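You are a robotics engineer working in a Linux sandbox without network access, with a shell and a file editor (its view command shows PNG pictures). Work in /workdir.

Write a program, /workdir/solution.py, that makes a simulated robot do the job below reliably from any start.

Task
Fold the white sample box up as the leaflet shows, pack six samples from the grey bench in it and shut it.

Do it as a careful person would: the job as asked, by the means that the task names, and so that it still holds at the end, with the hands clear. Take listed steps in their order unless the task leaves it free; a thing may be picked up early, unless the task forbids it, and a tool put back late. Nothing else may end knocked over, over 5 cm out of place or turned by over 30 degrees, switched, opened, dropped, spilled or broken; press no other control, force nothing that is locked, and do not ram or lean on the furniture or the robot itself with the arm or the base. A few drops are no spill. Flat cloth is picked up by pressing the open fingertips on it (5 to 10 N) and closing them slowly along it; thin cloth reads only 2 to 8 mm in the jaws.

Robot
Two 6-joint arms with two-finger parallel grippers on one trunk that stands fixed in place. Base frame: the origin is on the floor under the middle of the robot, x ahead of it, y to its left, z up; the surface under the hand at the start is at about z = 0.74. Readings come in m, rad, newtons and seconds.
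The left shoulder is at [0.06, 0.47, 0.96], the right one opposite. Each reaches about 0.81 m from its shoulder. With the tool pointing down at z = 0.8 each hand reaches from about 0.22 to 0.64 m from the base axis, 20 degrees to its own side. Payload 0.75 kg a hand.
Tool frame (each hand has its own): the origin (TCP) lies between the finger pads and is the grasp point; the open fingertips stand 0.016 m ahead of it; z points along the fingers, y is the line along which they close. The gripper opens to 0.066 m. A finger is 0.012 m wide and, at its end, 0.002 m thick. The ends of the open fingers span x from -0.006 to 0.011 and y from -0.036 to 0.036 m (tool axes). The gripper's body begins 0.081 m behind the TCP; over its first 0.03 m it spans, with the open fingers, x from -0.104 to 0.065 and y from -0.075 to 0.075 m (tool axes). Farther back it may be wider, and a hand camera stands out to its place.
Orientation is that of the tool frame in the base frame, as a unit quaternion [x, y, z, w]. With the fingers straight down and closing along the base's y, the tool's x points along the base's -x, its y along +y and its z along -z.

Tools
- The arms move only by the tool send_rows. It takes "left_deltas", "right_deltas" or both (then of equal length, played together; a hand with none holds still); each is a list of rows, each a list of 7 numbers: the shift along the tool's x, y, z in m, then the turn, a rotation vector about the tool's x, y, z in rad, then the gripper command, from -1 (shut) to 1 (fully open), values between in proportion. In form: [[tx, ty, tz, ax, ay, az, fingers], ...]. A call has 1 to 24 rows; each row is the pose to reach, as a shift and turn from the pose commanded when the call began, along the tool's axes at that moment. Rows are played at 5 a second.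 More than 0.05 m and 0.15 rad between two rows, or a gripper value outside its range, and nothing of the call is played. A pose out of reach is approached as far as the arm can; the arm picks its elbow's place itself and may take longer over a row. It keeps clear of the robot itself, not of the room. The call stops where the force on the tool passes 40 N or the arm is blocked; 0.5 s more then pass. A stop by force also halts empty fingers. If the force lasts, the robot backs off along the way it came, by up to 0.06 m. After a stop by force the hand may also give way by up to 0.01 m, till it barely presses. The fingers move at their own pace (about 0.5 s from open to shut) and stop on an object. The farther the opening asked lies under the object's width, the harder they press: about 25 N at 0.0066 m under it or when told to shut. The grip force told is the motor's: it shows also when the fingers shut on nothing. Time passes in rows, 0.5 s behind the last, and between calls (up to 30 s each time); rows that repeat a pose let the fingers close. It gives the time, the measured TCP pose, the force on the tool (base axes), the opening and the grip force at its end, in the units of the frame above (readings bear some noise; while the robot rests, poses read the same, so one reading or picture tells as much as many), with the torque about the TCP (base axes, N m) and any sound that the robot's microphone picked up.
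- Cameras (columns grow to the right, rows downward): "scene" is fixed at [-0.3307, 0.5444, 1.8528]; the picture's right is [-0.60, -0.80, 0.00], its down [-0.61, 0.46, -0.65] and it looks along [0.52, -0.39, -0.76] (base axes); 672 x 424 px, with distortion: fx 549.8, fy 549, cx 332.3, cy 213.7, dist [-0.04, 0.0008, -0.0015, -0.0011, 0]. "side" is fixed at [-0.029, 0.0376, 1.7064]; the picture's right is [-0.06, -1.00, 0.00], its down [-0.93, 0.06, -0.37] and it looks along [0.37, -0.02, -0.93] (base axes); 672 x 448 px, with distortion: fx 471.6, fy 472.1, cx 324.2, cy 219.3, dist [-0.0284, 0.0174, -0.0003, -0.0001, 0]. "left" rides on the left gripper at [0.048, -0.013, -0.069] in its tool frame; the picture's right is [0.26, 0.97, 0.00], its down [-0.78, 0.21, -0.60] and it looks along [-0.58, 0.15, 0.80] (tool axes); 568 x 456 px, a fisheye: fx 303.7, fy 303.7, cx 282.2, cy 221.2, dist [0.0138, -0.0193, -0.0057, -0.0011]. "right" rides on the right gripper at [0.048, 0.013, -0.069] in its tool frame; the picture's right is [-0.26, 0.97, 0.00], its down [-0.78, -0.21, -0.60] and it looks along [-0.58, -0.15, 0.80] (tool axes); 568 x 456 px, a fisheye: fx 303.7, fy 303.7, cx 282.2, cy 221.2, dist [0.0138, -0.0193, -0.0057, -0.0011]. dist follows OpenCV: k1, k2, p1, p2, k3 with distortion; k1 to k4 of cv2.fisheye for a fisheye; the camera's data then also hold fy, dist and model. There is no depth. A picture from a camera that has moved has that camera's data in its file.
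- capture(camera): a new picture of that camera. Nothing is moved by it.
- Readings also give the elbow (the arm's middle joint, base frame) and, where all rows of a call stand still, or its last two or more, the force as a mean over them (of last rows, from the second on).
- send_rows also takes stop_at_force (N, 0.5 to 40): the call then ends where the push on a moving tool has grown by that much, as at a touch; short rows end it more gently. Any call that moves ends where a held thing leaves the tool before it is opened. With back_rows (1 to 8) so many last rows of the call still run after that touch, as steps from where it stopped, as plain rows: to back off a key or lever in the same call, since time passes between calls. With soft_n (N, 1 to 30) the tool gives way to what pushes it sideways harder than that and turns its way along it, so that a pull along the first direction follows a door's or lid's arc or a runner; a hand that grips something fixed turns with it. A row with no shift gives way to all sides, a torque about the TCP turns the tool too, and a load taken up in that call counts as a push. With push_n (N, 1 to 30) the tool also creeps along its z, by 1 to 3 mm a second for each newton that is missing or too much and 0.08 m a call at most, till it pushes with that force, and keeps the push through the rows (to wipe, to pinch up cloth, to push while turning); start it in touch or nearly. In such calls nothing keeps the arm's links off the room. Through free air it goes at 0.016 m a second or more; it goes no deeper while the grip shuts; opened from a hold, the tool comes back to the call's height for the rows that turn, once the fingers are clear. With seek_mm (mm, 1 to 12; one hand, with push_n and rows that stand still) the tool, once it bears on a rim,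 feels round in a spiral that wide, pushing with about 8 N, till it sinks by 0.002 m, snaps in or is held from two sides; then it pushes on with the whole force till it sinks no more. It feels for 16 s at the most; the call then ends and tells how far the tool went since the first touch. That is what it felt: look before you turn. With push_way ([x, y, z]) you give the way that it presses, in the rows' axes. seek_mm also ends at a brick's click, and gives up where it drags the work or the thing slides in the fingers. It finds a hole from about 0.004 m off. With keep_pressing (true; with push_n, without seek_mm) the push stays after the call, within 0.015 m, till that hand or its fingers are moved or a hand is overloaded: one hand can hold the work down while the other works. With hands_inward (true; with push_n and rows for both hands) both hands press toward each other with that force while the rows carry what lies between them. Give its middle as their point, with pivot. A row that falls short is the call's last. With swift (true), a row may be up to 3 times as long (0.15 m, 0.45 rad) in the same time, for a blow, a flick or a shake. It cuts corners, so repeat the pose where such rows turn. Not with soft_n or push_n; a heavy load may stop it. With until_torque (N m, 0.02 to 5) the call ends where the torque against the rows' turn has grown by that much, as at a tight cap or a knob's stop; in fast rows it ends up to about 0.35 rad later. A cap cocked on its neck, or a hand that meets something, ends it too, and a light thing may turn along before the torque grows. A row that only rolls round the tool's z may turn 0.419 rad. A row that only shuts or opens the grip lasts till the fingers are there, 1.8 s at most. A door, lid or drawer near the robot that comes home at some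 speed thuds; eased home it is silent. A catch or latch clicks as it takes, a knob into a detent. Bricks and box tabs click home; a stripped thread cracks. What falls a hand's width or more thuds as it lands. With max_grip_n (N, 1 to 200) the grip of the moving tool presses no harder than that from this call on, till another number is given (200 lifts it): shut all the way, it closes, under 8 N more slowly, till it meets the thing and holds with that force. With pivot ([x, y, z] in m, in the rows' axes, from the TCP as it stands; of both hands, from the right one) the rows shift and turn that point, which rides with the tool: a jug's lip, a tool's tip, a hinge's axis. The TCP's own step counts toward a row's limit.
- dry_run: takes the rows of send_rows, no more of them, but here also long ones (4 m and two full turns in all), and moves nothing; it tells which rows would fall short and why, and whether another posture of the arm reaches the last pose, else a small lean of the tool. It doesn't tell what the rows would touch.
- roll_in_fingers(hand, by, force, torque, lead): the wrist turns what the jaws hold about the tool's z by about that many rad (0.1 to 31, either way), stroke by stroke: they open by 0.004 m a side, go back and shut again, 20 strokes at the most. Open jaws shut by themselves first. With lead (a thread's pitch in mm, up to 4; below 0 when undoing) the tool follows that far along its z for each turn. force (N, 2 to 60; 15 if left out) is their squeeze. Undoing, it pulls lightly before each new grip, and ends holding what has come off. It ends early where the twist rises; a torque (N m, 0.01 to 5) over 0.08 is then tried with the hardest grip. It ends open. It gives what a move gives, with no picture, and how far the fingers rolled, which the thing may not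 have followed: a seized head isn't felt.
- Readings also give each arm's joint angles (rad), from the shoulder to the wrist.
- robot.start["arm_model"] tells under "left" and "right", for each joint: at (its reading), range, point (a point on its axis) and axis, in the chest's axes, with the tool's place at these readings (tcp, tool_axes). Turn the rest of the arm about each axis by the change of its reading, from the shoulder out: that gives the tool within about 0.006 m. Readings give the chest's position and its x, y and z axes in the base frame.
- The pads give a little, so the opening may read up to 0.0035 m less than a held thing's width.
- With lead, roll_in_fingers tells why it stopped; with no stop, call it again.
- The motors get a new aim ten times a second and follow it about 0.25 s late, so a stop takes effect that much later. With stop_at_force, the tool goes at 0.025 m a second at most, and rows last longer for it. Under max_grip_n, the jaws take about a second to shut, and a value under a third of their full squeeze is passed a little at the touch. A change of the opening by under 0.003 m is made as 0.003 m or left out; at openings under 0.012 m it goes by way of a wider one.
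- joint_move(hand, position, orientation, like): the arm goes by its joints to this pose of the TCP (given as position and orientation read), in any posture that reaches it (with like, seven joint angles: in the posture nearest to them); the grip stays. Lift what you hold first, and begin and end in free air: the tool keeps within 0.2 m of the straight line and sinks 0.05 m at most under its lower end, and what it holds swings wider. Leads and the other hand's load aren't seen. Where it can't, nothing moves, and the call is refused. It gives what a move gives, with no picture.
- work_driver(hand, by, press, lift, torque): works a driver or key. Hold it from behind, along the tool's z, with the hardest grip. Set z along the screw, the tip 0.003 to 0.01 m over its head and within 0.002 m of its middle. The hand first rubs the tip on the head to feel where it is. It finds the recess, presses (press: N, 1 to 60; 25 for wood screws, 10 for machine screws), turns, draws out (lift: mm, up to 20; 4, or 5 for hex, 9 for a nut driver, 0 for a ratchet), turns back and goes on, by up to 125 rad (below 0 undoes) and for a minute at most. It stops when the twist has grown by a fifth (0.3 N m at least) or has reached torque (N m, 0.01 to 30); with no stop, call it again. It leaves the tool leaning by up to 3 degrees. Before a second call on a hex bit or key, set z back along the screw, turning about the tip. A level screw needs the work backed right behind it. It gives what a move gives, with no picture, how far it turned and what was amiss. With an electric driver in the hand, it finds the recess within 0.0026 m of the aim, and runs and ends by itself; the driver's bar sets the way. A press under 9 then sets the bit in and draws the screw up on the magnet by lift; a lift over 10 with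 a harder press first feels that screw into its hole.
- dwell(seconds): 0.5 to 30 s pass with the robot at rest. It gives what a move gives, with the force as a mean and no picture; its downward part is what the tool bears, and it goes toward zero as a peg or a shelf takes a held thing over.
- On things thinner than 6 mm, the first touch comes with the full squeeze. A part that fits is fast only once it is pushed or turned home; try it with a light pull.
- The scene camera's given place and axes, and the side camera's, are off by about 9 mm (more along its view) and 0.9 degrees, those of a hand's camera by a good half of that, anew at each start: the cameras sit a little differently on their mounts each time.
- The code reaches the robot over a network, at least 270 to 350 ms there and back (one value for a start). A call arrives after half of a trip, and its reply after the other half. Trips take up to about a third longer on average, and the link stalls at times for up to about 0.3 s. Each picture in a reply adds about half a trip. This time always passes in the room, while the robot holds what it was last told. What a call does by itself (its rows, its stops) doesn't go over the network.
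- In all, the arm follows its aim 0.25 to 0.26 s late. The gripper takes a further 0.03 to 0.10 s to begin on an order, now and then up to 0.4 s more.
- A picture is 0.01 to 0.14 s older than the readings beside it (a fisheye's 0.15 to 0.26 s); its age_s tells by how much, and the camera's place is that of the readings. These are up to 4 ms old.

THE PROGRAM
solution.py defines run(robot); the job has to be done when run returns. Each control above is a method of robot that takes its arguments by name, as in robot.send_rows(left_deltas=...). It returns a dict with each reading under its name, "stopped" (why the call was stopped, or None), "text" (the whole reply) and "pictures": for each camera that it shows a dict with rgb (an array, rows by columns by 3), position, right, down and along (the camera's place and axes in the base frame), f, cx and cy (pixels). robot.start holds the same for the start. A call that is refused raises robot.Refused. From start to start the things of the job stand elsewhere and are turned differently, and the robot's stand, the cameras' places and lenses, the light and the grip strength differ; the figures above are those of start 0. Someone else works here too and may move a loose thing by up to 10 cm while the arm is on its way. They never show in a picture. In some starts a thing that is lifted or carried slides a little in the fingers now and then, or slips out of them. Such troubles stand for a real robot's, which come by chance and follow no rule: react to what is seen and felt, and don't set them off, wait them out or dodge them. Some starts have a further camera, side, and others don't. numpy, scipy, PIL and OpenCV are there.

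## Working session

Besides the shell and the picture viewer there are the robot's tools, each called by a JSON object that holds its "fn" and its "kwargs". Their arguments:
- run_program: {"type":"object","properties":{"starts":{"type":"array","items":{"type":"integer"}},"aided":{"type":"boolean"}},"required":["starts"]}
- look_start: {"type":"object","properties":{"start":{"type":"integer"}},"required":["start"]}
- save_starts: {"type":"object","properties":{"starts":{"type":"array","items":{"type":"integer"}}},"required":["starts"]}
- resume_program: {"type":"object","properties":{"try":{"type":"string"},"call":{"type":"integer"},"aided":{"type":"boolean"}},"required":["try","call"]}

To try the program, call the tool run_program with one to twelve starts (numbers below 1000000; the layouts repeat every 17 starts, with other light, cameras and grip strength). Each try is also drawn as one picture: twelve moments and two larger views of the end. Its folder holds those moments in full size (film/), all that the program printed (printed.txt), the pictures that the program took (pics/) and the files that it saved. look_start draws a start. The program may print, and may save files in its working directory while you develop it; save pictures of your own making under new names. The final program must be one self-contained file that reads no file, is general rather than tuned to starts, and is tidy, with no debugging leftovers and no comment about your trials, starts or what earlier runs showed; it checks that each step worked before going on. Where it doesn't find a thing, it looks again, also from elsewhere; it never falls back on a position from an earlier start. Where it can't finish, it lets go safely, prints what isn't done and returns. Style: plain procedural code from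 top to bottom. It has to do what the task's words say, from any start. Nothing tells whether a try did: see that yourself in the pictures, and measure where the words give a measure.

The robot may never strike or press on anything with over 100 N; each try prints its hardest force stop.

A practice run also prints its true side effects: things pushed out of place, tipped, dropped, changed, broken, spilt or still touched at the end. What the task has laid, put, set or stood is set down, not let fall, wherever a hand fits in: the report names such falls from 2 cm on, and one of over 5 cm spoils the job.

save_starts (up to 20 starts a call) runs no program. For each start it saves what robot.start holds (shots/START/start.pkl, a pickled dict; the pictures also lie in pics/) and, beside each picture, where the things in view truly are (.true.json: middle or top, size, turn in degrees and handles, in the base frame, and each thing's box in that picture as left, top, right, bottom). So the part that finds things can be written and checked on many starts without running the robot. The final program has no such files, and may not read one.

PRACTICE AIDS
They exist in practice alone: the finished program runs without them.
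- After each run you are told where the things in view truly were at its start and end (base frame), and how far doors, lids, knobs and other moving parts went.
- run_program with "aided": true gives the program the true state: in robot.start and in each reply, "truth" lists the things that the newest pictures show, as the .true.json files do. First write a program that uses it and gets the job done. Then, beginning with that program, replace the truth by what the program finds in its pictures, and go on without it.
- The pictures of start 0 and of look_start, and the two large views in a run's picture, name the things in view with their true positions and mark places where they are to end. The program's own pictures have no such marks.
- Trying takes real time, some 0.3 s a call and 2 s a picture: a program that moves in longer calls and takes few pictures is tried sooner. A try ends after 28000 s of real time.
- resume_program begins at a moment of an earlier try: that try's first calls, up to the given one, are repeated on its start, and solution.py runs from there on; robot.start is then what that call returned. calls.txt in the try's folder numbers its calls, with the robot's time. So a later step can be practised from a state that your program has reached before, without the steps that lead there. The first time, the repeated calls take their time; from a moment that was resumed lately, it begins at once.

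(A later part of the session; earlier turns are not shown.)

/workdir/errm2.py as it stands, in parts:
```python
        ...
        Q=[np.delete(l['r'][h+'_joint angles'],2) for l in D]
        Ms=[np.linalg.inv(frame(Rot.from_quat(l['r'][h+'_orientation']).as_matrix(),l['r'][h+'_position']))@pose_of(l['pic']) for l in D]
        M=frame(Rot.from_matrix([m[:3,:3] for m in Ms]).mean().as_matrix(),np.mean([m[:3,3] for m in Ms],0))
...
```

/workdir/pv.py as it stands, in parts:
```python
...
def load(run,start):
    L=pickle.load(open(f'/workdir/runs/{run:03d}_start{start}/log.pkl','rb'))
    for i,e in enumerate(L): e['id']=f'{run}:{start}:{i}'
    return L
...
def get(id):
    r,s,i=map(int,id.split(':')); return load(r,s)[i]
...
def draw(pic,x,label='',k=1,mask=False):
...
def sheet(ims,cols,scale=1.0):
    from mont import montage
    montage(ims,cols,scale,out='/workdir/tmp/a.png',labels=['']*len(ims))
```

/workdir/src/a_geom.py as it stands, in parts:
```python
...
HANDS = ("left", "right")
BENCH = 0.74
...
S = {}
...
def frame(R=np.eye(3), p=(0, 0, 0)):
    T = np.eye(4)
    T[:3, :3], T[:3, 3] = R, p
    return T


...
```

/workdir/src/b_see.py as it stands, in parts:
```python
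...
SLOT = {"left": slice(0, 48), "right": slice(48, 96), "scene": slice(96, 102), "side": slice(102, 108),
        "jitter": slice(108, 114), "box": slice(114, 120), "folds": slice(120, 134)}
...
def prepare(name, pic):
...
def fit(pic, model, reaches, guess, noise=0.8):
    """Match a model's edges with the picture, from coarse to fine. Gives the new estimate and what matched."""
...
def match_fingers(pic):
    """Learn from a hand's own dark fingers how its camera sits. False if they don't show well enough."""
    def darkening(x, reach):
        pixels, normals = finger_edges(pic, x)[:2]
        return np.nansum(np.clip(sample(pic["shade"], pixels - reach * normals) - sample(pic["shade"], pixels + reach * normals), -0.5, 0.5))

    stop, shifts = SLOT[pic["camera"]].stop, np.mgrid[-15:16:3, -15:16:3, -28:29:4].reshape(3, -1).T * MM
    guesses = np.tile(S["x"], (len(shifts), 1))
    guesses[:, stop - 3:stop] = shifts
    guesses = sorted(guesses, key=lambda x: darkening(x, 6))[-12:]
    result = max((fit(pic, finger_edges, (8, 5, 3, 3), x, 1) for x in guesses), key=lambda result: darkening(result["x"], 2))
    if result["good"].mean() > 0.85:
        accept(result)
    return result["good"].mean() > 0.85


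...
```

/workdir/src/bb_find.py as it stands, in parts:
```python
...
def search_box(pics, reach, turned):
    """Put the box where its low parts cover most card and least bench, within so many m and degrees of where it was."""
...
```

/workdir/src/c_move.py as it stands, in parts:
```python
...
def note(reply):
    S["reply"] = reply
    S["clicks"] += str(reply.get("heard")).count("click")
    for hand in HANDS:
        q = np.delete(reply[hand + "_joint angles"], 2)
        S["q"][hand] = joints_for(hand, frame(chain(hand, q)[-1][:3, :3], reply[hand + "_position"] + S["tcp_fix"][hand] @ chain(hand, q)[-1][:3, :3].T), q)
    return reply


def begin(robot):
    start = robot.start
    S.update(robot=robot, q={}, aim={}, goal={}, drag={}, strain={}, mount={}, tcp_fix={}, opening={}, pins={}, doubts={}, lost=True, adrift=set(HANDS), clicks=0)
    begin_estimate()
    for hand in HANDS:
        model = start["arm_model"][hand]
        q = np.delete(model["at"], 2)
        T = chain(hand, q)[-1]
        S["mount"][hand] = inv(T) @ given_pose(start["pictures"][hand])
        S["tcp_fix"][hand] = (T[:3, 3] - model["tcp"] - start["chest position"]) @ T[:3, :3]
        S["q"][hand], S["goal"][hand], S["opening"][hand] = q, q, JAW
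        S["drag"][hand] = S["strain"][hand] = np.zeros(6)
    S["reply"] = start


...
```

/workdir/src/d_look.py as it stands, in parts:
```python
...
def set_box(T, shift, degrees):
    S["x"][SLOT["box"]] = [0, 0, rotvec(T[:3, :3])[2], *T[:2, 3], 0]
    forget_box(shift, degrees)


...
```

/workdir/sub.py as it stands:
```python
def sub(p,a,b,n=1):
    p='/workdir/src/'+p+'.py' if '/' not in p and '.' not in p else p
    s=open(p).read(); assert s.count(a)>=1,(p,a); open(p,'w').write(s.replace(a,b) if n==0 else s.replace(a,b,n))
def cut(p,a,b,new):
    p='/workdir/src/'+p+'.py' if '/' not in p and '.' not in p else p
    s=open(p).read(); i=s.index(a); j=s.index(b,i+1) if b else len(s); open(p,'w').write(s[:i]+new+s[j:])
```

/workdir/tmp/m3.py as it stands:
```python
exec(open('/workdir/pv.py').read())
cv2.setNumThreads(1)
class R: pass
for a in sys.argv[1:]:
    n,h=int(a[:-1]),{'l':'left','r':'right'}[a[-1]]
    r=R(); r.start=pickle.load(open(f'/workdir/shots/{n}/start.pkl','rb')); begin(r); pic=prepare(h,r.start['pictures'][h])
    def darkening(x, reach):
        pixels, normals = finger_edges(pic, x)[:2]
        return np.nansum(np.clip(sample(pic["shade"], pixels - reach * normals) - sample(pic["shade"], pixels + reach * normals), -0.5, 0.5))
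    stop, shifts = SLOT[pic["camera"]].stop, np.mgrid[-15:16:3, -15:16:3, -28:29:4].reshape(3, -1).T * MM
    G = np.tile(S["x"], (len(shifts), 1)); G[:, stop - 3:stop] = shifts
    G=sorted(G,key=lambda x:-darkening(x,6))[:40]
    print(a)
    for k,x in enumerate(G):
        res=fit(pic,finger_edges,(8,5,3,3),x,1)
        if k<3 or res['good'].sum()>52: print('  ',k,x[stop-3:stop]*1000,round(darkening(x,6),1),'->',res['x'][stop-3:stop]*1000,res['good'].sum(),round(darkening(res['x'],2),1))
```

```bash
cd /workdir; cat >> tmp/m3.py <<'E'
    R12=[fit(pic,finger_edges,(8,5,3,3),x,1) for x in G[:12]]
    print('  top12',[(int(r['good'].sum()),round(float(darkening(r['x'],2)),2)) for r in R12], pic['width'])
    ims=globals().get('ims',[]); ims.append(draw(pic,None,a))
sheet(ims,3,0.9)
E
python3 tmp/m3.py 20r 35l 36r | grep top12
```

```text
  top12 [(60, 29.72), (60, 29.72), (60, 29.72), (60, 29.72), (60, 29.72), (60, 29.72), (44, 19.85), (47, 29.73), (31, 14.57), (60, 29.72), (29, 11.46), (36, 20.86)] 0.0659
  top12 [(56, 29.79), (56, 29.79), (56, 29.79), (46, 28.24), (47, 21.58), (37, 29.87), (56, 29.79), (38, 29.85), (26, 17.58), (37, 19.18), (56, 29.79), (42, 19.32)] 0.0659
  top12 [(23, 11.03), (23, 10.99), (23, 10.99), (20, 11.76), (20, 12.56), (20, 12.53), (20, 11.97), (21, 11.49), (48, 17.82), (47, 17.83), (46, 17.8), (22, 12.78)] 0.066
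```

View /workdir/tmp/a.png

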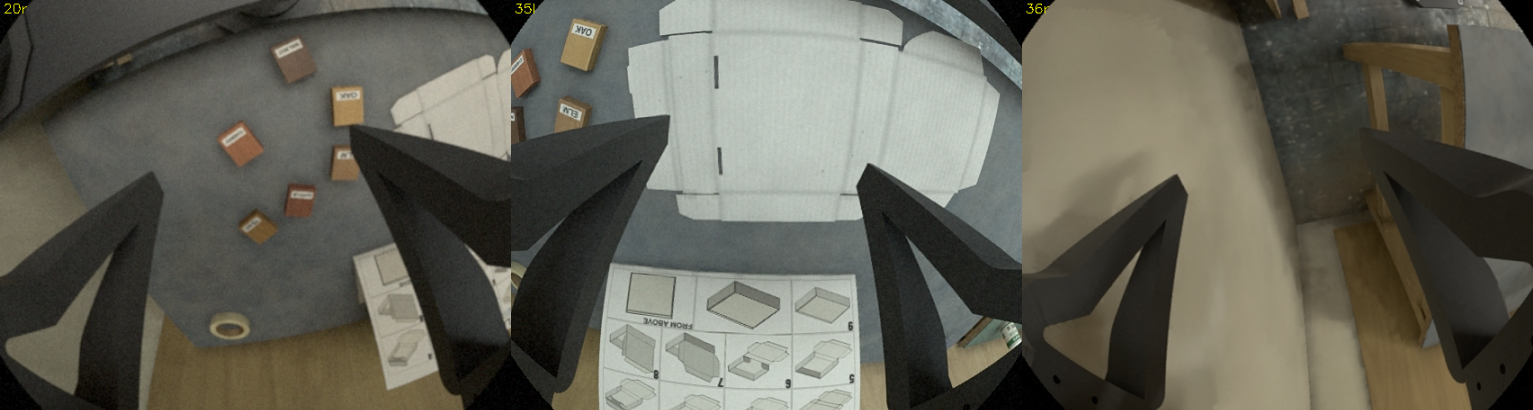

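```bash
cd /workdir; python3 - <<'E'
from sub import *
sub('b_see','key=lambda result: darkening(result["x"], 2))','key=lambda result: darkening(result["x"], 2) + result["good"].sum())')
import pickle,numpy as np,os
np.set_printoptions(precision=2,suppress=True,linewidth=200)
for n in sorted(map(int,os.listdir('shots'))):
    s=pickle.load(open(f'shots/{n}/start.pkl','rb'))
    odd=[h for h in ('left','right') if np.linalg.norm(np.array(s[h+'_position'])-[0.34,0.11*(1 if h=='left' else -1),1.02])>0.05]
    if odd or n==0: print(n,[(h,np.array(s[h+'_position']),np.array(s[h+'_orientation']),np.array(s[h+'_joint angles'])) for h in odd],s['chest position'],list(s['pictures']))
print([n for n in range(37) if 'side' not in pickle.load(open(f'shots/{n}/start.pkl','rb'))['pictures']])
E
```

```text
0 [] [-0.0001, 0.0, 0.96] ['scene', 'right', 'left', 'side']
1 [('right', array([ 0.35, -0.23,  0.98]), array([-0.  ,  1.  , -0.01, -0.01]), array([0.7 , 0.11, 0.  , 1.69, 0.  , 1.36, 0.69]))] [-0.0001, 0.0, 0.96] ['scene', 'right', 'left', 'side']
2 [('left', array([0.38, 0.18, 0.97]), array([ 0.  ,  1.  ,  0.01, -0.01]), array([0.74, 0.29, 0.  , 1.5 , 0.  , 1.37, 0.74]))] [-0.0001, 0.0, 0.9599] ['scene', 'right', 'left', 'side']
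3 [('left', array([0.37, 0.2 , 1.03]), array([ 0.  ,  1.  ,  0.01, -0.01]), array([0.72, 0.17, 0.  , 1.44, 0.  , 1.55, 0.71]))] [0.0001, -0.0001, 0.9601] ['scene', 'right', 'left', 'side']
4 [('left', array([0.37, 0.19, 1.01]), array([ 0.  ,  1.  ,  0.01, -0.01]), array([0.73, 0.23, 0.  , 1.42, 0.  , 1.51, 0.73])), ('right', array([ 0.27, -0.09,  1.06]), array([-0.  ,  1.  , -0.01, -0.01]), array([1.06, 0.28, 0.  , 1.2 , 0.  , 1.69, 1.05]))] [-0.0001, -0.0003, 0.9601] ['scene', 'right', 'left', 'side']
5 [('left', array([0.28, 0.08, 1.07]), array([ 0.  ,  1.  ,  0.01, -0.01]), array([1.06, 0.32, 0.  , 1.11, 0.  , 1.73, 1.05])), ('right', array([ 0.37, -0.19,  1.02]), array([-0.  ,  1.  , -0.01, -0.01]), array([0.73, 0.23, 0.  , 1.42, 0.  , 1.52, 0.73]))] [0.0, -0.0001, 0.96] ['scene', 'right', 'left', 'side']
6 [('left', array([0.27, 0.1 , 1.06]), array([ 0.  ,  1.  ,  0.01, -0.01]), array([1.05, 0.25, 0.  , 1.24, 0.  , 1.67, 1.04])), ('right', array([ 0.36, -0.22,  1.05]), array([-0.  ,  1.  , -0.01, -0.01]), array([0.7 , 0.11, 0.  , 1.47, 0.  , 1.58, 0.7 ]))] [0.0001, 0.0, 0.9601] ['scene', 'right', 'left', 'side']
7 [('right', array([ 0.35, -0.23,  1.04]), array([ 0.  ,  1.  , -0.01, -0.01]), array([0.7 , 0.08, 0.  , 1.52, 0.  , 1.56, 0.69]))] [0.0001, 0.0001, 0.9601] ['scene', 'right', 'left', 'side']
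8 [('left', array([0.36, 0.21, 0.99]), array([ 0.  ,  1.  ,  0.01, -0.01]), array([0.71, 0.15, 0.  , 1.62, 0.  , 1.4 , 0.7 ])), ('right', array([ 0.27, -0.1 ,  1.05]), array([-0.  ,  1.  , -0.01, -0.01]), array([1.05, 0.26, 0.  , 1.25, 0.  , 1.65, 1.05]))] [-0.0001, -0.0001, 0.96] ['scene', 'right', 'left', 'side']
12 [('left', array([0.39, 0.14, 0.97]), array([ 0.  ,  1.  ,  0.01, -0.01]), array([0.78, 0.43, 0.  , 1.29, 0.  , 1.45, 0.78])), ('right', array([ 0.37, -0.19,  0.97]), array([-0.  ,  1.  , -0.01, -0.01]), array([0.73, 0.23, 0.  , 1.57, 0.  , 1.36, 0.72]))] [0.0001, 0.0, 0.9601] ['scene', 'right', 'left', 'side']
13 [('left', array([0.27, 0.1 , 1.07]), array([ 0.  ,  1.  ,  0.01, -0.01]), array([1.05, 0.24, 0.  , 1.24, 0.  , 1.69, 1.04])), ('right', array([ 0.37, -0.2 ,  0.97]), array([-0.  ,  1.  , -0.01, -0.01]), array([0.73, 0.22, 0.  , 1.58, 0.  , 1.37, 0.72]))] [0.0002, 0.0002, 0.96] ['scene', 'right', 'left', 'side']
14 [('left', array([0.46, 0.32, 0.99]), array([ 0.  ,  1.  ,  0.  , -0.01]), array([0.37, 0.27, 0.  , 1.44, 0.  , 1.46, 0.36]))] [-0.0, 0.0001, 0.9601] ['scene', 'right', 'left', 'side']
15 [('left', array([0.28, 0.06, 1.06]), array([ 0.  ,  1.  ,  0.01, -0.  ]), array([1.07, 0.41, 0.  , 1.01, 0.  , 1.74, 1.07])), ('right', array([ 0.37, -0.2 ,  1.01]), array([-0.  ,  1.  , -0.01, -0.01]), array([0.72, 0.19, 0.  , 1.48, 0.  , 1.5 , 0.72]))] [-0.0001, -0.0, 0.9599] ['scene', 'right', 'left', 'side']
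16 [('left', array([0.38, 0.18, 0.97]), array([ 0.  ,  1.  ,  0.01, -0.01]), array([0.74, 0.29, 0.  , 1.5 , 0.  , 1.38, 0.74])), ('right', array([ 0.37, -0.2 ,  0.98]), array([-0.  ,  1.  , -0.01, -0.01]), array([0.73, 0.21, 0.  , 1.55, 0.  , 1.41, 0.72]))] [0.0002, 0.0001, 0.9599] ['scene', 'right', 'left', 'side']
17 [('right', array([ 0.37, -0.19,  1.02]), array([-0.  ,  1.  , -0.01, -0.01]), array([0.73, 0.23, 0.  , 1.39, 0.  , 1.54, 0.73]))] [-0.0001, -0.0001, 0.96] ['scene', 'right', 'left', 'side']
18 [('right', array([ 0.35, -0.23,  1.04]), array([ 0.  ,  1.  , -0.01, -0.01]), array([0.69, 0.06, 0.  , 1.57, 0.  , 1.53, 0.69]))] [-0.0002, 0.0001, 0.9599] ['scene', 'right', 'left', 'side']
19 [('left', array([0.4 , 0.25, 0.98]), array([ 0.  ,  1.  ,  0.01, -0.01]), array([0.57, 0.18, 0.  , 1.59, 0.  , 1.39, 0.56])), ('right', array([ 0.39, -0.15,  0.97]), array([-0.  ,  1.  , -0.01, -0.01]), array([0.77, 0.37, 0.  , 1.37, 0.  , 1.43, 0.76]))] [-0.0, 0.0001, 0.96] ['scene', 'right', 'left', 'side']
20 [('left', array([0.4 , 0.19, 0.97]), array([ 0.  ,  1.  ,  0.01, -0.01]), array([0.69, 0.33, 0.  , 1.42, 0.  , 1.42, 0.68])), ('right', array([ 0.26, -0.12,  1.07]), array([-0.  ,  1.  , -0.01, -0.01]), array([1.04, 0.17, 0.  , 1.33, 0.  , 1.66, 1.04]))] [-0.0001, -0.0, 0.9599] ['scene', 'right', 'left', 'side']
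21 [('left', array([0.27, 0.1 , 1.06]), array([ 0.  ,  1.  ,  0.01, -0.01]), array([1.05, 0.25, 0.  , 1.25, 0.  , 1.67, 1.04]))] [0.0, -0.0001, 0.96] ['scene', 'right', 'left', 'side']
23 [('right', array([ 0.32, -0.16,  1.04]), array([-0.  ,  1.  , -0.01, -0.01]), array([0.88, 0.17, 0.  , 1.42, 0.  , 1.57, 0.88]))] [-0.0001, 0.0001, 0.96] ['scene', 'right', 'left', 'side']
24 [('right', array([ 0.42, -0.3 ,  0.97]), array([-0.  ,  1.  , -0.  , -0.01]), array([0.43, 0.18, 0.  , 1.63, 0.  , 1.35, 0.43]))] [-0.0002, -0.0001, 0.96] ['scene', 'right', 'left', 'side']
25 [('left', array([0.36, 0.27, 1.05]), array([ 0.  ,  1.  ,  0.01, -0.01]), array([0.59, 0.03, 0.  , 1.58, 0.  , 1.55, 0.59]))] [-0.0, -0.0, 0.96] ['scene', 'right', 'left', 'side']
26 [('left', array([0.37, 0.2 , 1.04]), array([ 0.  ,  1.  ,  0.01, -0.01]), array([0.72, 0.19, 0.  , 1.4 , 0.  , 1.57, 0.72]))] [-0.0001, -0.0002, 0.96] ['scene', 'right', 'left', 'side']
27 [('left', array([0.27, 0.11, 1.07]), array([ 0.  ,  1.  ,  0.01, -0.01]), array([1.04, 0.2 , 0.  , 1.29, 0.  , 1.68, 1.04]))] [-0.0002, 0.0, 0.9599] ['scene', 'right', 'left', 'side']
28 [('left', array([0.38, 0.17, 0.99]), array([ 0.  ,  1.  ,  0.01, -0.01]), array([0.75, 0.29, 0.  , 1.4 , 0.  , 1.47, 0.74])), ('right', array([ 0.41, -0.2 ,  0.99]), array([-0.  ,  1.  , -0.01, -0.01]), array([0.66, 0.3 , 0.  , 1.42, 0.  , 1.45, 0.65]))] [0.0, 0.0001, 0.9601] ['scene', 'right', 'left', 'side']
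29 [('left', array([0.38, 0.17, 0.98]), array([ 0.  ,  1.  ,  0.01, -0.01]), array([0.75, 0.31, 0.  , 1.41, 0.  , 1.44, 0.75])), ('right', array([ 0.31, -0.16,  1.03]), array([-0.  ,  1.  , -0.01, -0.01]), array([0.88, 0.14, 0.  , 1.47, 0.  , 1.55, 0.87]))] [-0.0001, -0.0001, 0.9598] ['scene', 'right', 'left', 'side']
30 [('right', array([ 0.36, -0.21,  1.02]), array([-0.  ,  1.  , -0.01, -0.01]), array([0.71, 0.14, 0.  , 1.52, 0.  , 1.5 , 0.71]))] [-0.0, 0.0002, 0.9598] ['scene', 'right', 'left', 'side']
31 [('left', array([0.37, 0.19, 1.03]), array([ 0.  ,  1.  ,  0.01, -0.01]), array([0.73, 0.21, 0.  , 1.4 , 0.  , 1.56, 0.72])), ('right', array([ 0.27, -0.09,  1.06]), array([-0.  ,  1.  , -0.01, -0.01]), array([1.06, 0.28, 0.  , 1.18, 0.  , 1.7 , 1.05]))] [0.0001, 0.0001, 0.9599] ['scene', 'right', 'left', 'side']
32 [('right', array([ 0.37, -0.19,  0.99]), array([-0.  ,  1.  , -0.01, -0.01]), array([0.73, 0.23, 0.  , 1.5 , 0.  , 1.44, 0.73]))] [0.0, -0.0001, 0.9601] ['scene', 'right', 'left', 'side']
33 [('left', array([0.31, 0.16, 1.03]), array([ 0.  ,  1.  ,  0.01, -0.01]), array([0.88, 0.14, 0.  , 1.48, 0.  , 1.55, 0.87]))] [-0.0, 0.0, 0.9599] ['scene', 'right', 'left', 'side']
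34 [('left', array([0.32, 0.16, 1.06]), array([ 0.  ,  1.  ,  0.01, -0.01]), array([0.88, 0.16, 0.  , 1.36, 0.  , 1.64, 0.88])), ('right', array([ 0.32, -0.15,  1.06]), array([-0.  ,  1.  , -0.01, -0.01]), array([ 0.89,  0.21,  0.  ,  1.29, -0.  ,  1.66,  0.89]))] [-0.0002, 0.0, 0.9599] ['scene', 'right', 'left', 'side']
35 [('right', array([ 0.35, -0.23,  1.03]), array([ 0.  ,  1.  , -0.01, -0.01]), array([0.7 , 0.08, 0.  , 1.56, 0.  , 1.52, 0.7 ]))] [0.0001, 0.0, 0.9599] ['scene', 'right', 'left', 'side']
36 [('left', array([0.38, 0.18, 0.98]), array([ 0.  ,  1.  ,  0.01, -0.01]), array([0.74, 0.28, 0.  , 1.46, 0.  , 1.42, 0.74])), ('right', array([ 0.34, -0.69,  0.97]), array([ 0.  ,  1.  ,  0.01, -0.01]), array([-0.66,  0.07,  0.  ,  1.8 ,  0.  ,  1.3 , -0.66]))] [0.0, 0.0, 0.96] ['scene', 'right', 'left', 'side']
[]
```

{"fn": "save_starts", "kwargs": {"starts": [37,38,39,40,41,42,43,44,45,46,47,48,49,50,51,52,53,54,55,56]}}

```text
shots/37: start.pkl, pics/000_scene.true.json, pics/000_right.true.json, pics/000_left.true.json, pics/000_side.true.json
shots/38: start.pkl, pics/000_scene.true.json, pics/000_right.true.json, pics/000_left.true.json, pics/000_side.true.json
shots/39: start.pkl, pics/000_scene.true.json, pics/000_right.true.json, pics/000_left.true.json, pics/000_side.true.json
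shots/40: start.pkl, pics/000_scene.true.json, pics/000_right.true.json, pics/000_left.true.json, pics/000_side.true.json
shots/41: start.pkl, pics/000_scene.true.json, pics/000_right.true.json, pics/000_left.true.json, pics/000_side.true.json
shots/42: start.pkl, pics/000_scene.true.json, pics/000_right.true.json, pics/000_left.true.json, pics/000_side.true.json
shots/43: start.pkl, pics/000_scene.true.json, pics/000_right.true.json, pics/000_left.true.json, pics/000_side.true.json
shots/44: start.pkl, pics/000_scene.true.json, pics/000_right.true.json, pics/000_left.true.json, pics/000_side.true.json
shots/45: start.pkl, pics/000_scene.true.json, pics/000_right.true.json, pics/000_left.true.json, pics/000_side.true.json
shots/46: start.pkl, pics/000_scene.true.json, pics/000_right.true.json, pics/000_left.true.json, pics/000_side.true.json
shots/47: start.pkl, pics/000_scene.true.json, pics/000_right.true.json, pics/000_left.true.json, pics/000_side.true.json
shots/48: start.pkl, pics/000_scene.true.json, pics/000_right.true.json, pics/000_left.true.json, pics/000_side.true.json
shots/49: start.pkl, pics/000_scene.true.json, pics/000_right.true.json, pics/000_left.true.json, pics/000_side.true.json
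shots/50: start.pkl, pics/000_scene.true.json, pics/000_right.true.json, pics/000_left.true.json, pics/000_side.true.json
shots/51: start.pkl, pics/000_scene.true.json, pics/000_right.true.json, pics/000_left.true.json, pics/000_side.true.json
shots/52: start.pkl, pics/000_scene.true.json, pics/000_right.true.json, pics/000_left.true.json, pics/000_side.true.json
shots/53: start.pkl, pics/000_scene.true.json, pics/000_right.true.json, pics/000_left.true.json, pics/000_side.true.json
shots/54: start.pkl, pics/000_scene.true.json, pics/000_right.true.json, pics/000_left.true.json, pics/000_side.true.json
shots/55: start.pkl, pics/000_scene.true.json, pics/000_right.true.json, pics/000_left.true.json, pics/000_side.true.json
shots/56: start.pkl, pics/000_scene.true.json, pics/000_right.true.json, pics/000_left.true.json, pics/000_side.true.json
```

```bash
cd /workdir; cat tmp/g.py; cat > tmp/m4.py <<'E'
exec(open('/workdir/pv.py').read())
from multiprocessing import Pool
import os,json
cv2.setNumThreads(1)
class R: pass
def one(n):
    r=R(); r.start=pickle.load(open(f'/workdir/shots/{n}/start.pkl','rb')); begin(r); s=''
    for h in HANDS:
        pic=prepare(h,r.start['pictures'][h]); ok=match_fingers(pic); g=fit(pic,finger_edges,(3,),S['x'],1)['good'].sum(); e=S['x'][SLOT[h]][45:]*1000
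        if g<55 or abs(e).max()>15: s+=f' {h} {ok} {g} {e}'
        if abs(r.start[h+'_position'][1])>0.35: s+=f" {h} at {r.start[h+'_position']}"
    if 'side' not in r.start['pictures']: s+=' noside'
    T={}
    for f in glob.glob(f'/workdir/shots/{n}/pics/*.true.json'):
        t=json.load(open(f)); T.update({x['name']:x for x in (t if isinstance(t,list) else t['things'])})
    b=T['white sample box']; set_box(frame(p=[0.42,0.1,BENCH]),0,0)
    search_box([prepare(k,p) for k,p in r.start['pictures'].items() if k!='side'],0.6,60)
    x=S['x'][SLOT['box']]; d=np.linalg.norm(x[3:5]-b['centre'][:2])*1000; dy=np.degrees(x[2])-b['yaw']
    if d>40 or abs(dy)>8: s+=f' SEARCH {d:.0f} {dy:.0f}'
    return n,s,(*np.round(b['centre'][:2],2),b['yaw'])
O=Pool(2).map(one,sorted(map(int,os.listdir('/workdir/shots')))[17:])
for n,s,b in O:
    if s: print(n,s)
print([(n%17,tuple(map(float,b))) for n,s,b in O if n%17 in (0,2)])
E
OMP_NUM_THREADS=1 OPENBLAS_NUM_THREADS=1 timeout 560 python3 tmp/m4.py
```

```text
exec(open('/workdir/pv.py').read())
cv2.setNumThreads(1)
class R: pass
for n in sorted(int(p.split('/')[-2]) for p in glob.glob('/workdir/shots/*/start.pkl')):
    r=R(); r.start=pickle.load(open(f'/workdir/shots/{n}/start.pkl','rb')); begin(r); s=''
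    for hand in HANDS:
        pic=prepare(hand,r.start['pictures'][hand]); res=fit(pic,finger_edges,(20,12,6,3,3),S['x'],1); accept(res); s+=f" {res['good'].sum()}/{len(res['good'])}"
    set_box(frame(p=[0.42,0.1,BENCH]),0,0)
    search_box([prepare(k,p) for k,p in r.start['pictures'].items()],0.6,60)
    import json
    t=[t for f in glob.glob(f'/workdir/shots/{n}/pics/*.true.json') for t in json.load(open(f))['things'] if t['name']=='white sample box'][0]
    print(n,s,(S['x'][116:119]-np.r_[np.radians(t['yaw']),t['centre'][:2]])*[57.3,1000,1000],end=' | ')
31  right True 59 [ 1.3  2.3 15.4]
36  right False 13 [0. 0. 0.] right at [0.3443, -0.6921, 0.9674]
38  SEARCH 6 -9
43  left False 19 [0. 0. 0.]
56  left True 54 [ 0.5 -0.7  9. ] right True 60 [  0.6   0.3 -21.6]
[(0, (0.42, 0.18, 29.0)), (2, (0.46, 0.24, 31.0)), (0, (0.42, 0.18, 29.0)), (2, (0.46, 0.24, 31.0)), (0, (0.42, 0.18, 29.0)), (2, (0.46, 0.24, 31.0))]
```

```bash
cd /workdir; sed -i 's/-28:29:4/-32:33:4/' src/b_see.py tmp/m3.py; python3 tmp/m3.py 43l | cut -c1-250 | head -8
```

```text
43l
   0 [0. 0. 0.] 24.2 -> [-1.7  2.7 -1.8] 32 19.6
   1 [-3.  6. -4.] 24.2 -> [-1.9  3.3 -1.5] 46 22.6
   2 [0. 3. 0.] 24.0 -> [-1.9  3.3 -1.5] 46 22.6
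  top12 [(32, 19.64), (46, 22.59), (46, 22.57), (46, 22.58), (46, 22.58), (46, 22.57), (46, 22.59), (36, 18.48), (31, 12.37), (34, 15.88), (33, 16.91), (31, 19.7)] 0.066
```

View /workdir/tmp/a.png

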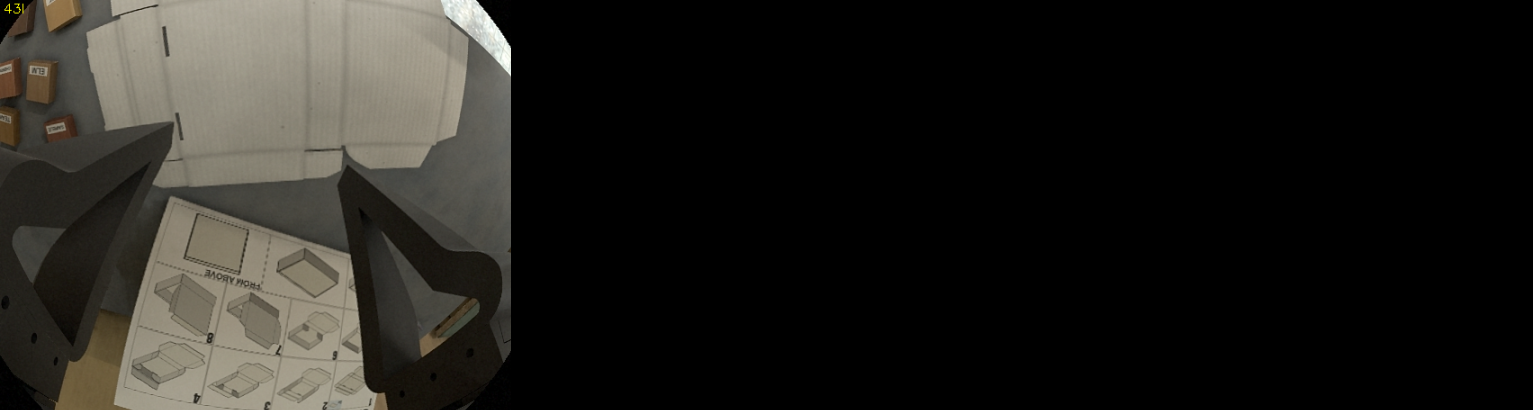

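```bash
cd /workdir && wc -l src/*.py && cat build.sh
```

```text
  241 src/a_geom.py
  282 src/b_see.py
   95 src/bb_find.py
  258 src/c_move.py
  112 src/d_look.py
  102 src/e_samples.py
  331 src/f_tray.py
  290 src/g_lid.py
   55 src/h_run.py
  214 src/x_dev.py
 1980 total
#!/bin/bash
cd /workdir; cat src/[a-w]*_*.py src/x_dev.py ${1:-exp.py} > solution.py; python3 -m py_compile solution.py
```

```bash
cd /workdir && cat src/h_run.py src/e_samples.py
```

```text
# ---------------------------------------------------------------- the job

STEPS = (("finding the blank", survey),
         ("putting the samples aside", clear_bench),
         ("starting the sides", start_sides),
         ("folding the sides up", fold_sides),
         ("turning the front ears in", fold_front_ears),
         ("rolling the front wall over", fold_front),
         ("turning the back ears in", fold_back_ears),
         ("raising the back wall", raise_lid),
         ("bending the lid's flaps", bend_lid_flaps),
         ("packing the samples", pack),
         ("shutting the lid", shut))
TRIES = 4


def stand_back():
    """Put down what is held and take both hands away."""
    if holding() and "taken" in S:
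        set_down(S["taken"], 0.07)
    for hand in sorted(HANDS, key=lambda hand: hand in S["pins"]):
        let_go(hand, 0.05 * (put(where(hand), TIP)[2] < BENCH + 0.2))
    for hand in HANDS:
        withdraw(hand)


def carry_out(step):
    """Try a step till it works. After a setback, let go and see afresh how the box stands."""
    for again in range(TRIES):
        try:
            if again:
                stand_back()
                find_box()
            step(again)
            S["doubts"] = {}
            return True
        except (Setback, S["robot"].Refused) as trouble:
            print("Setback:", trouble)
    return False


def run(robot):
    begin(robot)
    for number, (_, step) in enumerate(STEPS):
        if not carry_out(step):
            print("Not done:", ", ".join(name for name, _ in STEPS[number:]))
            break
    else:
        print("The box is folded, packed and shut.")
    try:
        stand_back()
    except (Setback, robot.Refused) as trouble:
        print("The hands could not be taken away:", trouble)


# ---------------------------------------------------------------- samples

def leaflet_gap(T):
    """How far the hand's body keeps from where the leaflet may stand."""
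    x, y, z = put(T, BODY).T
    return np.maximum(0.585 + 0.55 * (z - BENCH) - x, -0.12 - y).min()


def in_box(T):
    return (abs(put(inv(box_pose()), T[:3, 3])[:2]) < [0.095, 0.08]).all()


def find_samples(count=6):
    """That many samples on the bench, from as many views as it takes."""
    found = []
    for x, y in ((0.46, -0.12), (0.36, -0.06), (0.56, -0.05), (0.56, -0.31), (0.42, -0.3), (0.64, -0.2), (0.46, 0.03), (0.32, -0.2), (0.32, 0.02)):
        target = np.array([x, y, BENCH])
        out = outward("right", target)
        travel("right", view_pose("right", target, 0.3, -Z + 0.1 * out, np.cross(Z, out)), JAW)
        pic = picture("right")
        seen = [T for T in samples_in(pic) if not in_box(T)]
        found = seen + [F for F in found if not shows(pic, F) and all(np.linalg.norm(F[:3, 3] - T[:3, 3]) > 0.035 for T in seen)]
        if len(found) == count:
            return found
    raise Setback(f"I see {len(found)} samples on the bench, not {count}")


def sample_grip(sample, others, height):
    """The handiest grip on a sample, as a pose in its frame; None if it is out of reach."""
    best, grip = 0, None
    for yaw in (0, 90, 180, 270):
        for lean in range(-30, 31, 10):
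            for roll in (-8, 0, 8):
                R = turn(Z, yaw) @ turn(X, lean) @ turn(Y, roll)
                G = pose_at(Z * height, -R[:, 2], R[:, 0])
                T = sample @ G
                fingers = put(T, [TIP + Y * 0.037, TIP - Y * 0.037])
                free = min([(abs(put(inv(O), fingers))[:, :2] - SAMPLE[:2] / 2).max(1).min() for O in others], default=1)
                score = 100 - abs(lean) / 2 - 2 * abs(roll) - 20 * (yaw % 180 > 0) - 5000 * max(0, 0.01 - free) - 40 * (T[0, 0] > 0)
                if score > best and min(body_gap(T), leaflet_gap(T)) > 0.015 and reach_slack("right", T) > 0.08:
                    best, grip = score, G
    return grip


def holding():
    return 0.038 < S["reply"]["right_width"] < 0.06 and S["reply"]["right_grasp_force"] > 5


def pick(sample, grip):
    """Take a sample with the right hand, after a last look at it. False if it has gone or was missed."""
    travel("right", shifted(sample @ grip, Z * 0.06), JAW, 0.07)
    seen = [T for T in samples_in(picture("right"), 0.5) if np.linalg.norm(T[:3, 3] - sample[:3, 3]) < 0.03]
    if not seen:
        return False
    T = S["taken"] = (seen[0] if seen[0][:3, 0] @ sample[:3, 0] > 0 else seen[0] @ frame(turn(Z, 180))) @ grip
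    play({"right": toward("right", shifted(T, Z * 0.025), step=0.015) + [row(shifted(T, Z * up)) for up in (0.018, 0.011, 0.005, 0, 0)]})
    settle("right", T, 0.0015, 2)
    play({"right": [row(T, 0)] * 4})
    if not holding():
        play({"right": [row(T, JAW)] * 2})
    return holding()


def set_down(T, height):
    """Carry the held sample to a tool pose and let go. False if it was lost on the way."""
    travel("right", shifted(T, Z * 0.012), height=height)
    held, width = holding(), S["reply"]["right_width"]
    if held:
        play({"right": [row(shifted(T, Z * 0.005)), row(T), row(T, force=-3 * Z), row(T, force=-3 * Z)] + [row(T, min(JAW, width + 0.01))] * 3})
    return held


def park(sample, others):
    """Move a sample to a free spot on the right. Gives its new place, or None if it has to be looked for again."""
    grip = sample_grip(sample, others, 0.008)
    if grip is None:
        slide({"right": sample[:3, 3] + Z * SAMPLE[2]}, frame(p=-outward("right", sample[:3, 3]) * 0.07), 7, 0.016)
    elif pick(sample, grip):
        spots = [frame(turn(Z, yaw), [x, y, BENCH]) for y in (-0.375, -0.295) for x in (0.59, 0.51, 0.43, 0.35) for yaw in (0, 180, 90, 270)]
        place = next((P for P in spots if all(np.linalg.norm(P[:3, 3] - T[:3, 3]) > 0.072 for T in others)
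                      and reach_slack("right", P @ grip) > 0.1 and (P @ grip)[0, 0] < 0.5), None)
        expect(place is not None, "there is no room to put a sample aside")
        if set_down(place @ grip, 0.045):
            return place
    return None


def clear_bench(again):
    """Put the samples aside, so that the box can come to where both hands reach it."""
    samples = find_samples()
    for _ in range(20):
        samples.sort(key=lambda T: np.linalg.norm(T[:3, 3] - [0.4, -0.35, BENCH]))
        todo = [T for T in samples if T[1, 3] > -0.28]
        if not todo:
            S["samples"] = samples
            return
        others = [T for T in samples if T is not todo[0]]
        place = park(todo[0], others)
        samples = find_samples() if place is None else others + [place]
    raise Setback("the samples could not be put aside")
```

```bash
cd /workdir && ./build.sh exp_empty.py && cat src/x_dev.py | head -120
```

```text
import pickle, sys, base64, zlib, time
np.set_printoptions(precision=1, suppress=True, linewidth=200)
LOG, TR, SHOWN, CKPT, CALLS, TRACE = [], {}, {}, {}, [0], []
RESUME = FROM = UNTIL = None
CHEAT = False
AB = {n: "".join(w[0] for w in n.split()) for n in NAMES}
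fmt = lambda v, d=0: ",".join(f"{x:.{d}f}" for x in v)


def trace(s, loud=False):
    s = f"{S['reply']['clock']:.0f} {s}"
    TRACE.append(s)
    if loud:
        print(s)


def truth(reply=None):
    reply = reply or S["reply"]
    now = CALLS[0]
    for t in reply.get("truth", []):
        if t["name"].startswith("white sample box"):
            TR[t["name"][17:] or "base"] = dict(t, call=now)
    TR["samples"] = dict(all=[t for t in reply.get("truth", []) if t["name"] == "sample"])
    if all(TR.get(n, {}).get("call") == now for n in ("base", "lid")) and TR.get("back wall", {}).get("call") != now:
        b = TR["base"]
        d = (np.array(TR["lid"]["pivot"]) - b["centre"]) @ turn(Z, b["yaw"])
        TR["back wall"] = dict(now=np.degrees(np.arctan2(d[2], d[1] - 0.0815)), call=now)
    return TR


def state():
    t = TR
    if "base" not in t:
        return ""
    b = t["base"]
    s = f"box {b['centre'][0]*1000:.0f},{b['centre'][1]*1000:.0f},{b['yaw']:.0f}" + (f" t{b['tilt']}" if b["tilt"] else "")
    if SHOWN.get("box") == s:
        s = ""
    else:
        SHOWN["box"] = s
    return s + "".join(f" {AB[n]}={v['now']:.0f}" for n, v in t.items() if n in FOLDS and abs(v["now"] - SHOWN.get(n, 0)) > 1.4 and not SHOWN.update({n: v["now"]}))


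def caller():
    f = sys._getframe(2)
    names = []
    while f and len(names) < 2:
        if f.f_code.co_name not in ("play", "move", "note", "look", "squeeze", "_play", "<lambda>", "inspect", "check_folds", "hover", "wrapped", "carry_out"):
            names.append(f.f_code.co_name + (f":{f.f_lineno - f.f_code.co_firstlineno}" if not names else ""))
        f = f.f_back
    return names[0] if not names[0].startswith("travel") else "travel<" + names[1]


_note = note
def note(reply):
    _note(reply)
    truth(reply)
    for line in reply["text"].split("\n"):
        if line and not line.startswith(("left_", "right_", "chest", "clock", "left joints", "right joints", "stops so far")):
            trace("## " + line[:160])
    return reply


_play = play
def play(paths, **options):
    who = caller()
    try:
        _play(paths, **options)
    finally:
        s, B, r = state(), inv(box_pose()), S["reply"]
        if not who.startswith("travel") or s or holding():
            for h in list(paths) + list(S["pins"]) * who.startswith(("start_front", "rub_up")):
                tip = put(B @ where(h), TIP) * 1000
                s += f" |{h[0]} {fmt(tip)} lag {fmt(tip - put(B @ meant(h), TIP) * 1000)} w{r[h + '_width'] * 1000:.1f} g{r[h + '_grasp_force']:.0f} F{fmt(np.array(r[h + '_force']) @ B[:3, :3].T)}"
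            if holding() and TR["samples"]["all"]:
                t = min(TR["samples"]["all"], key=lambda t: np.linalg.norm(t["centre"] - where("right")[:3, 3]))
                s += f" held {fmt((put(inv(where('right')), t['centre']) - TIP) * 1000)} t{t['tilt']}"
            trace(f"#{CALLS[0]} {who} {s}")


_picture = picture
def picture(name):
    reply = S["robot"].capture(camera=name)
    pic = prepare(name, reply["pictures"][name])
    truth(reply)
    seen = list(TR["samples"]["all"])
    if "truth" in reply and name != "scene":
        truth(S["robot"].capture(camera="scene"))
    S["pic"] = pic
    LOG.append(dict(pic={k: v for k, v in pic.items() if k not in ("grey", "rgb")}, x=S["x"].copy(), P=S["P"].astype(np.float32), mount=S["mount"], q=dict(S["q"]), who=caller(), call=CALLS[0],
                    reply={k: v for k, v in S["reply"].items() if k not in ("pictures", "truth", "text")}, base=TR.get("base"), samples=seen, held=holding(),
                    folds={n: v["now"] for n, v in TR.items() if n in FOLDS and v["call"] >= CALLS[0] - 1}, png=cv2.imencode(".jpg", pic["rgb"], [1, 97])[1]))
    return pic


def inject(folds):
    b = TR["base"]
    S["x"][116:119] = np.radians(b["yaw"]), *b["centre"][:2]
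    i = np.arange(116, 119)
    S["P"][i] = 0; S["P"][:, i] = 0; S["P"][i, i] = np.square([0.006, 0.0006, 0.0006])
    for n, a in folds.items():
        set_fold(n, a, 0.6)


_match_box = match_box
def match_box(pic, doubts):
    r = _match_box(pic, doubts)
    S["match"] = f"{r['good'].sum()}/{len(r['good'])}"
    return r


_look = look
def look(camera, doubts=None):
    x0, P0, failed, t0 = S["x"].copy(), S["P"].copy(), "", time.process_time()
    try:
        _look(camera, doubts)
    except Setback:
        failed = " FAILED"
```

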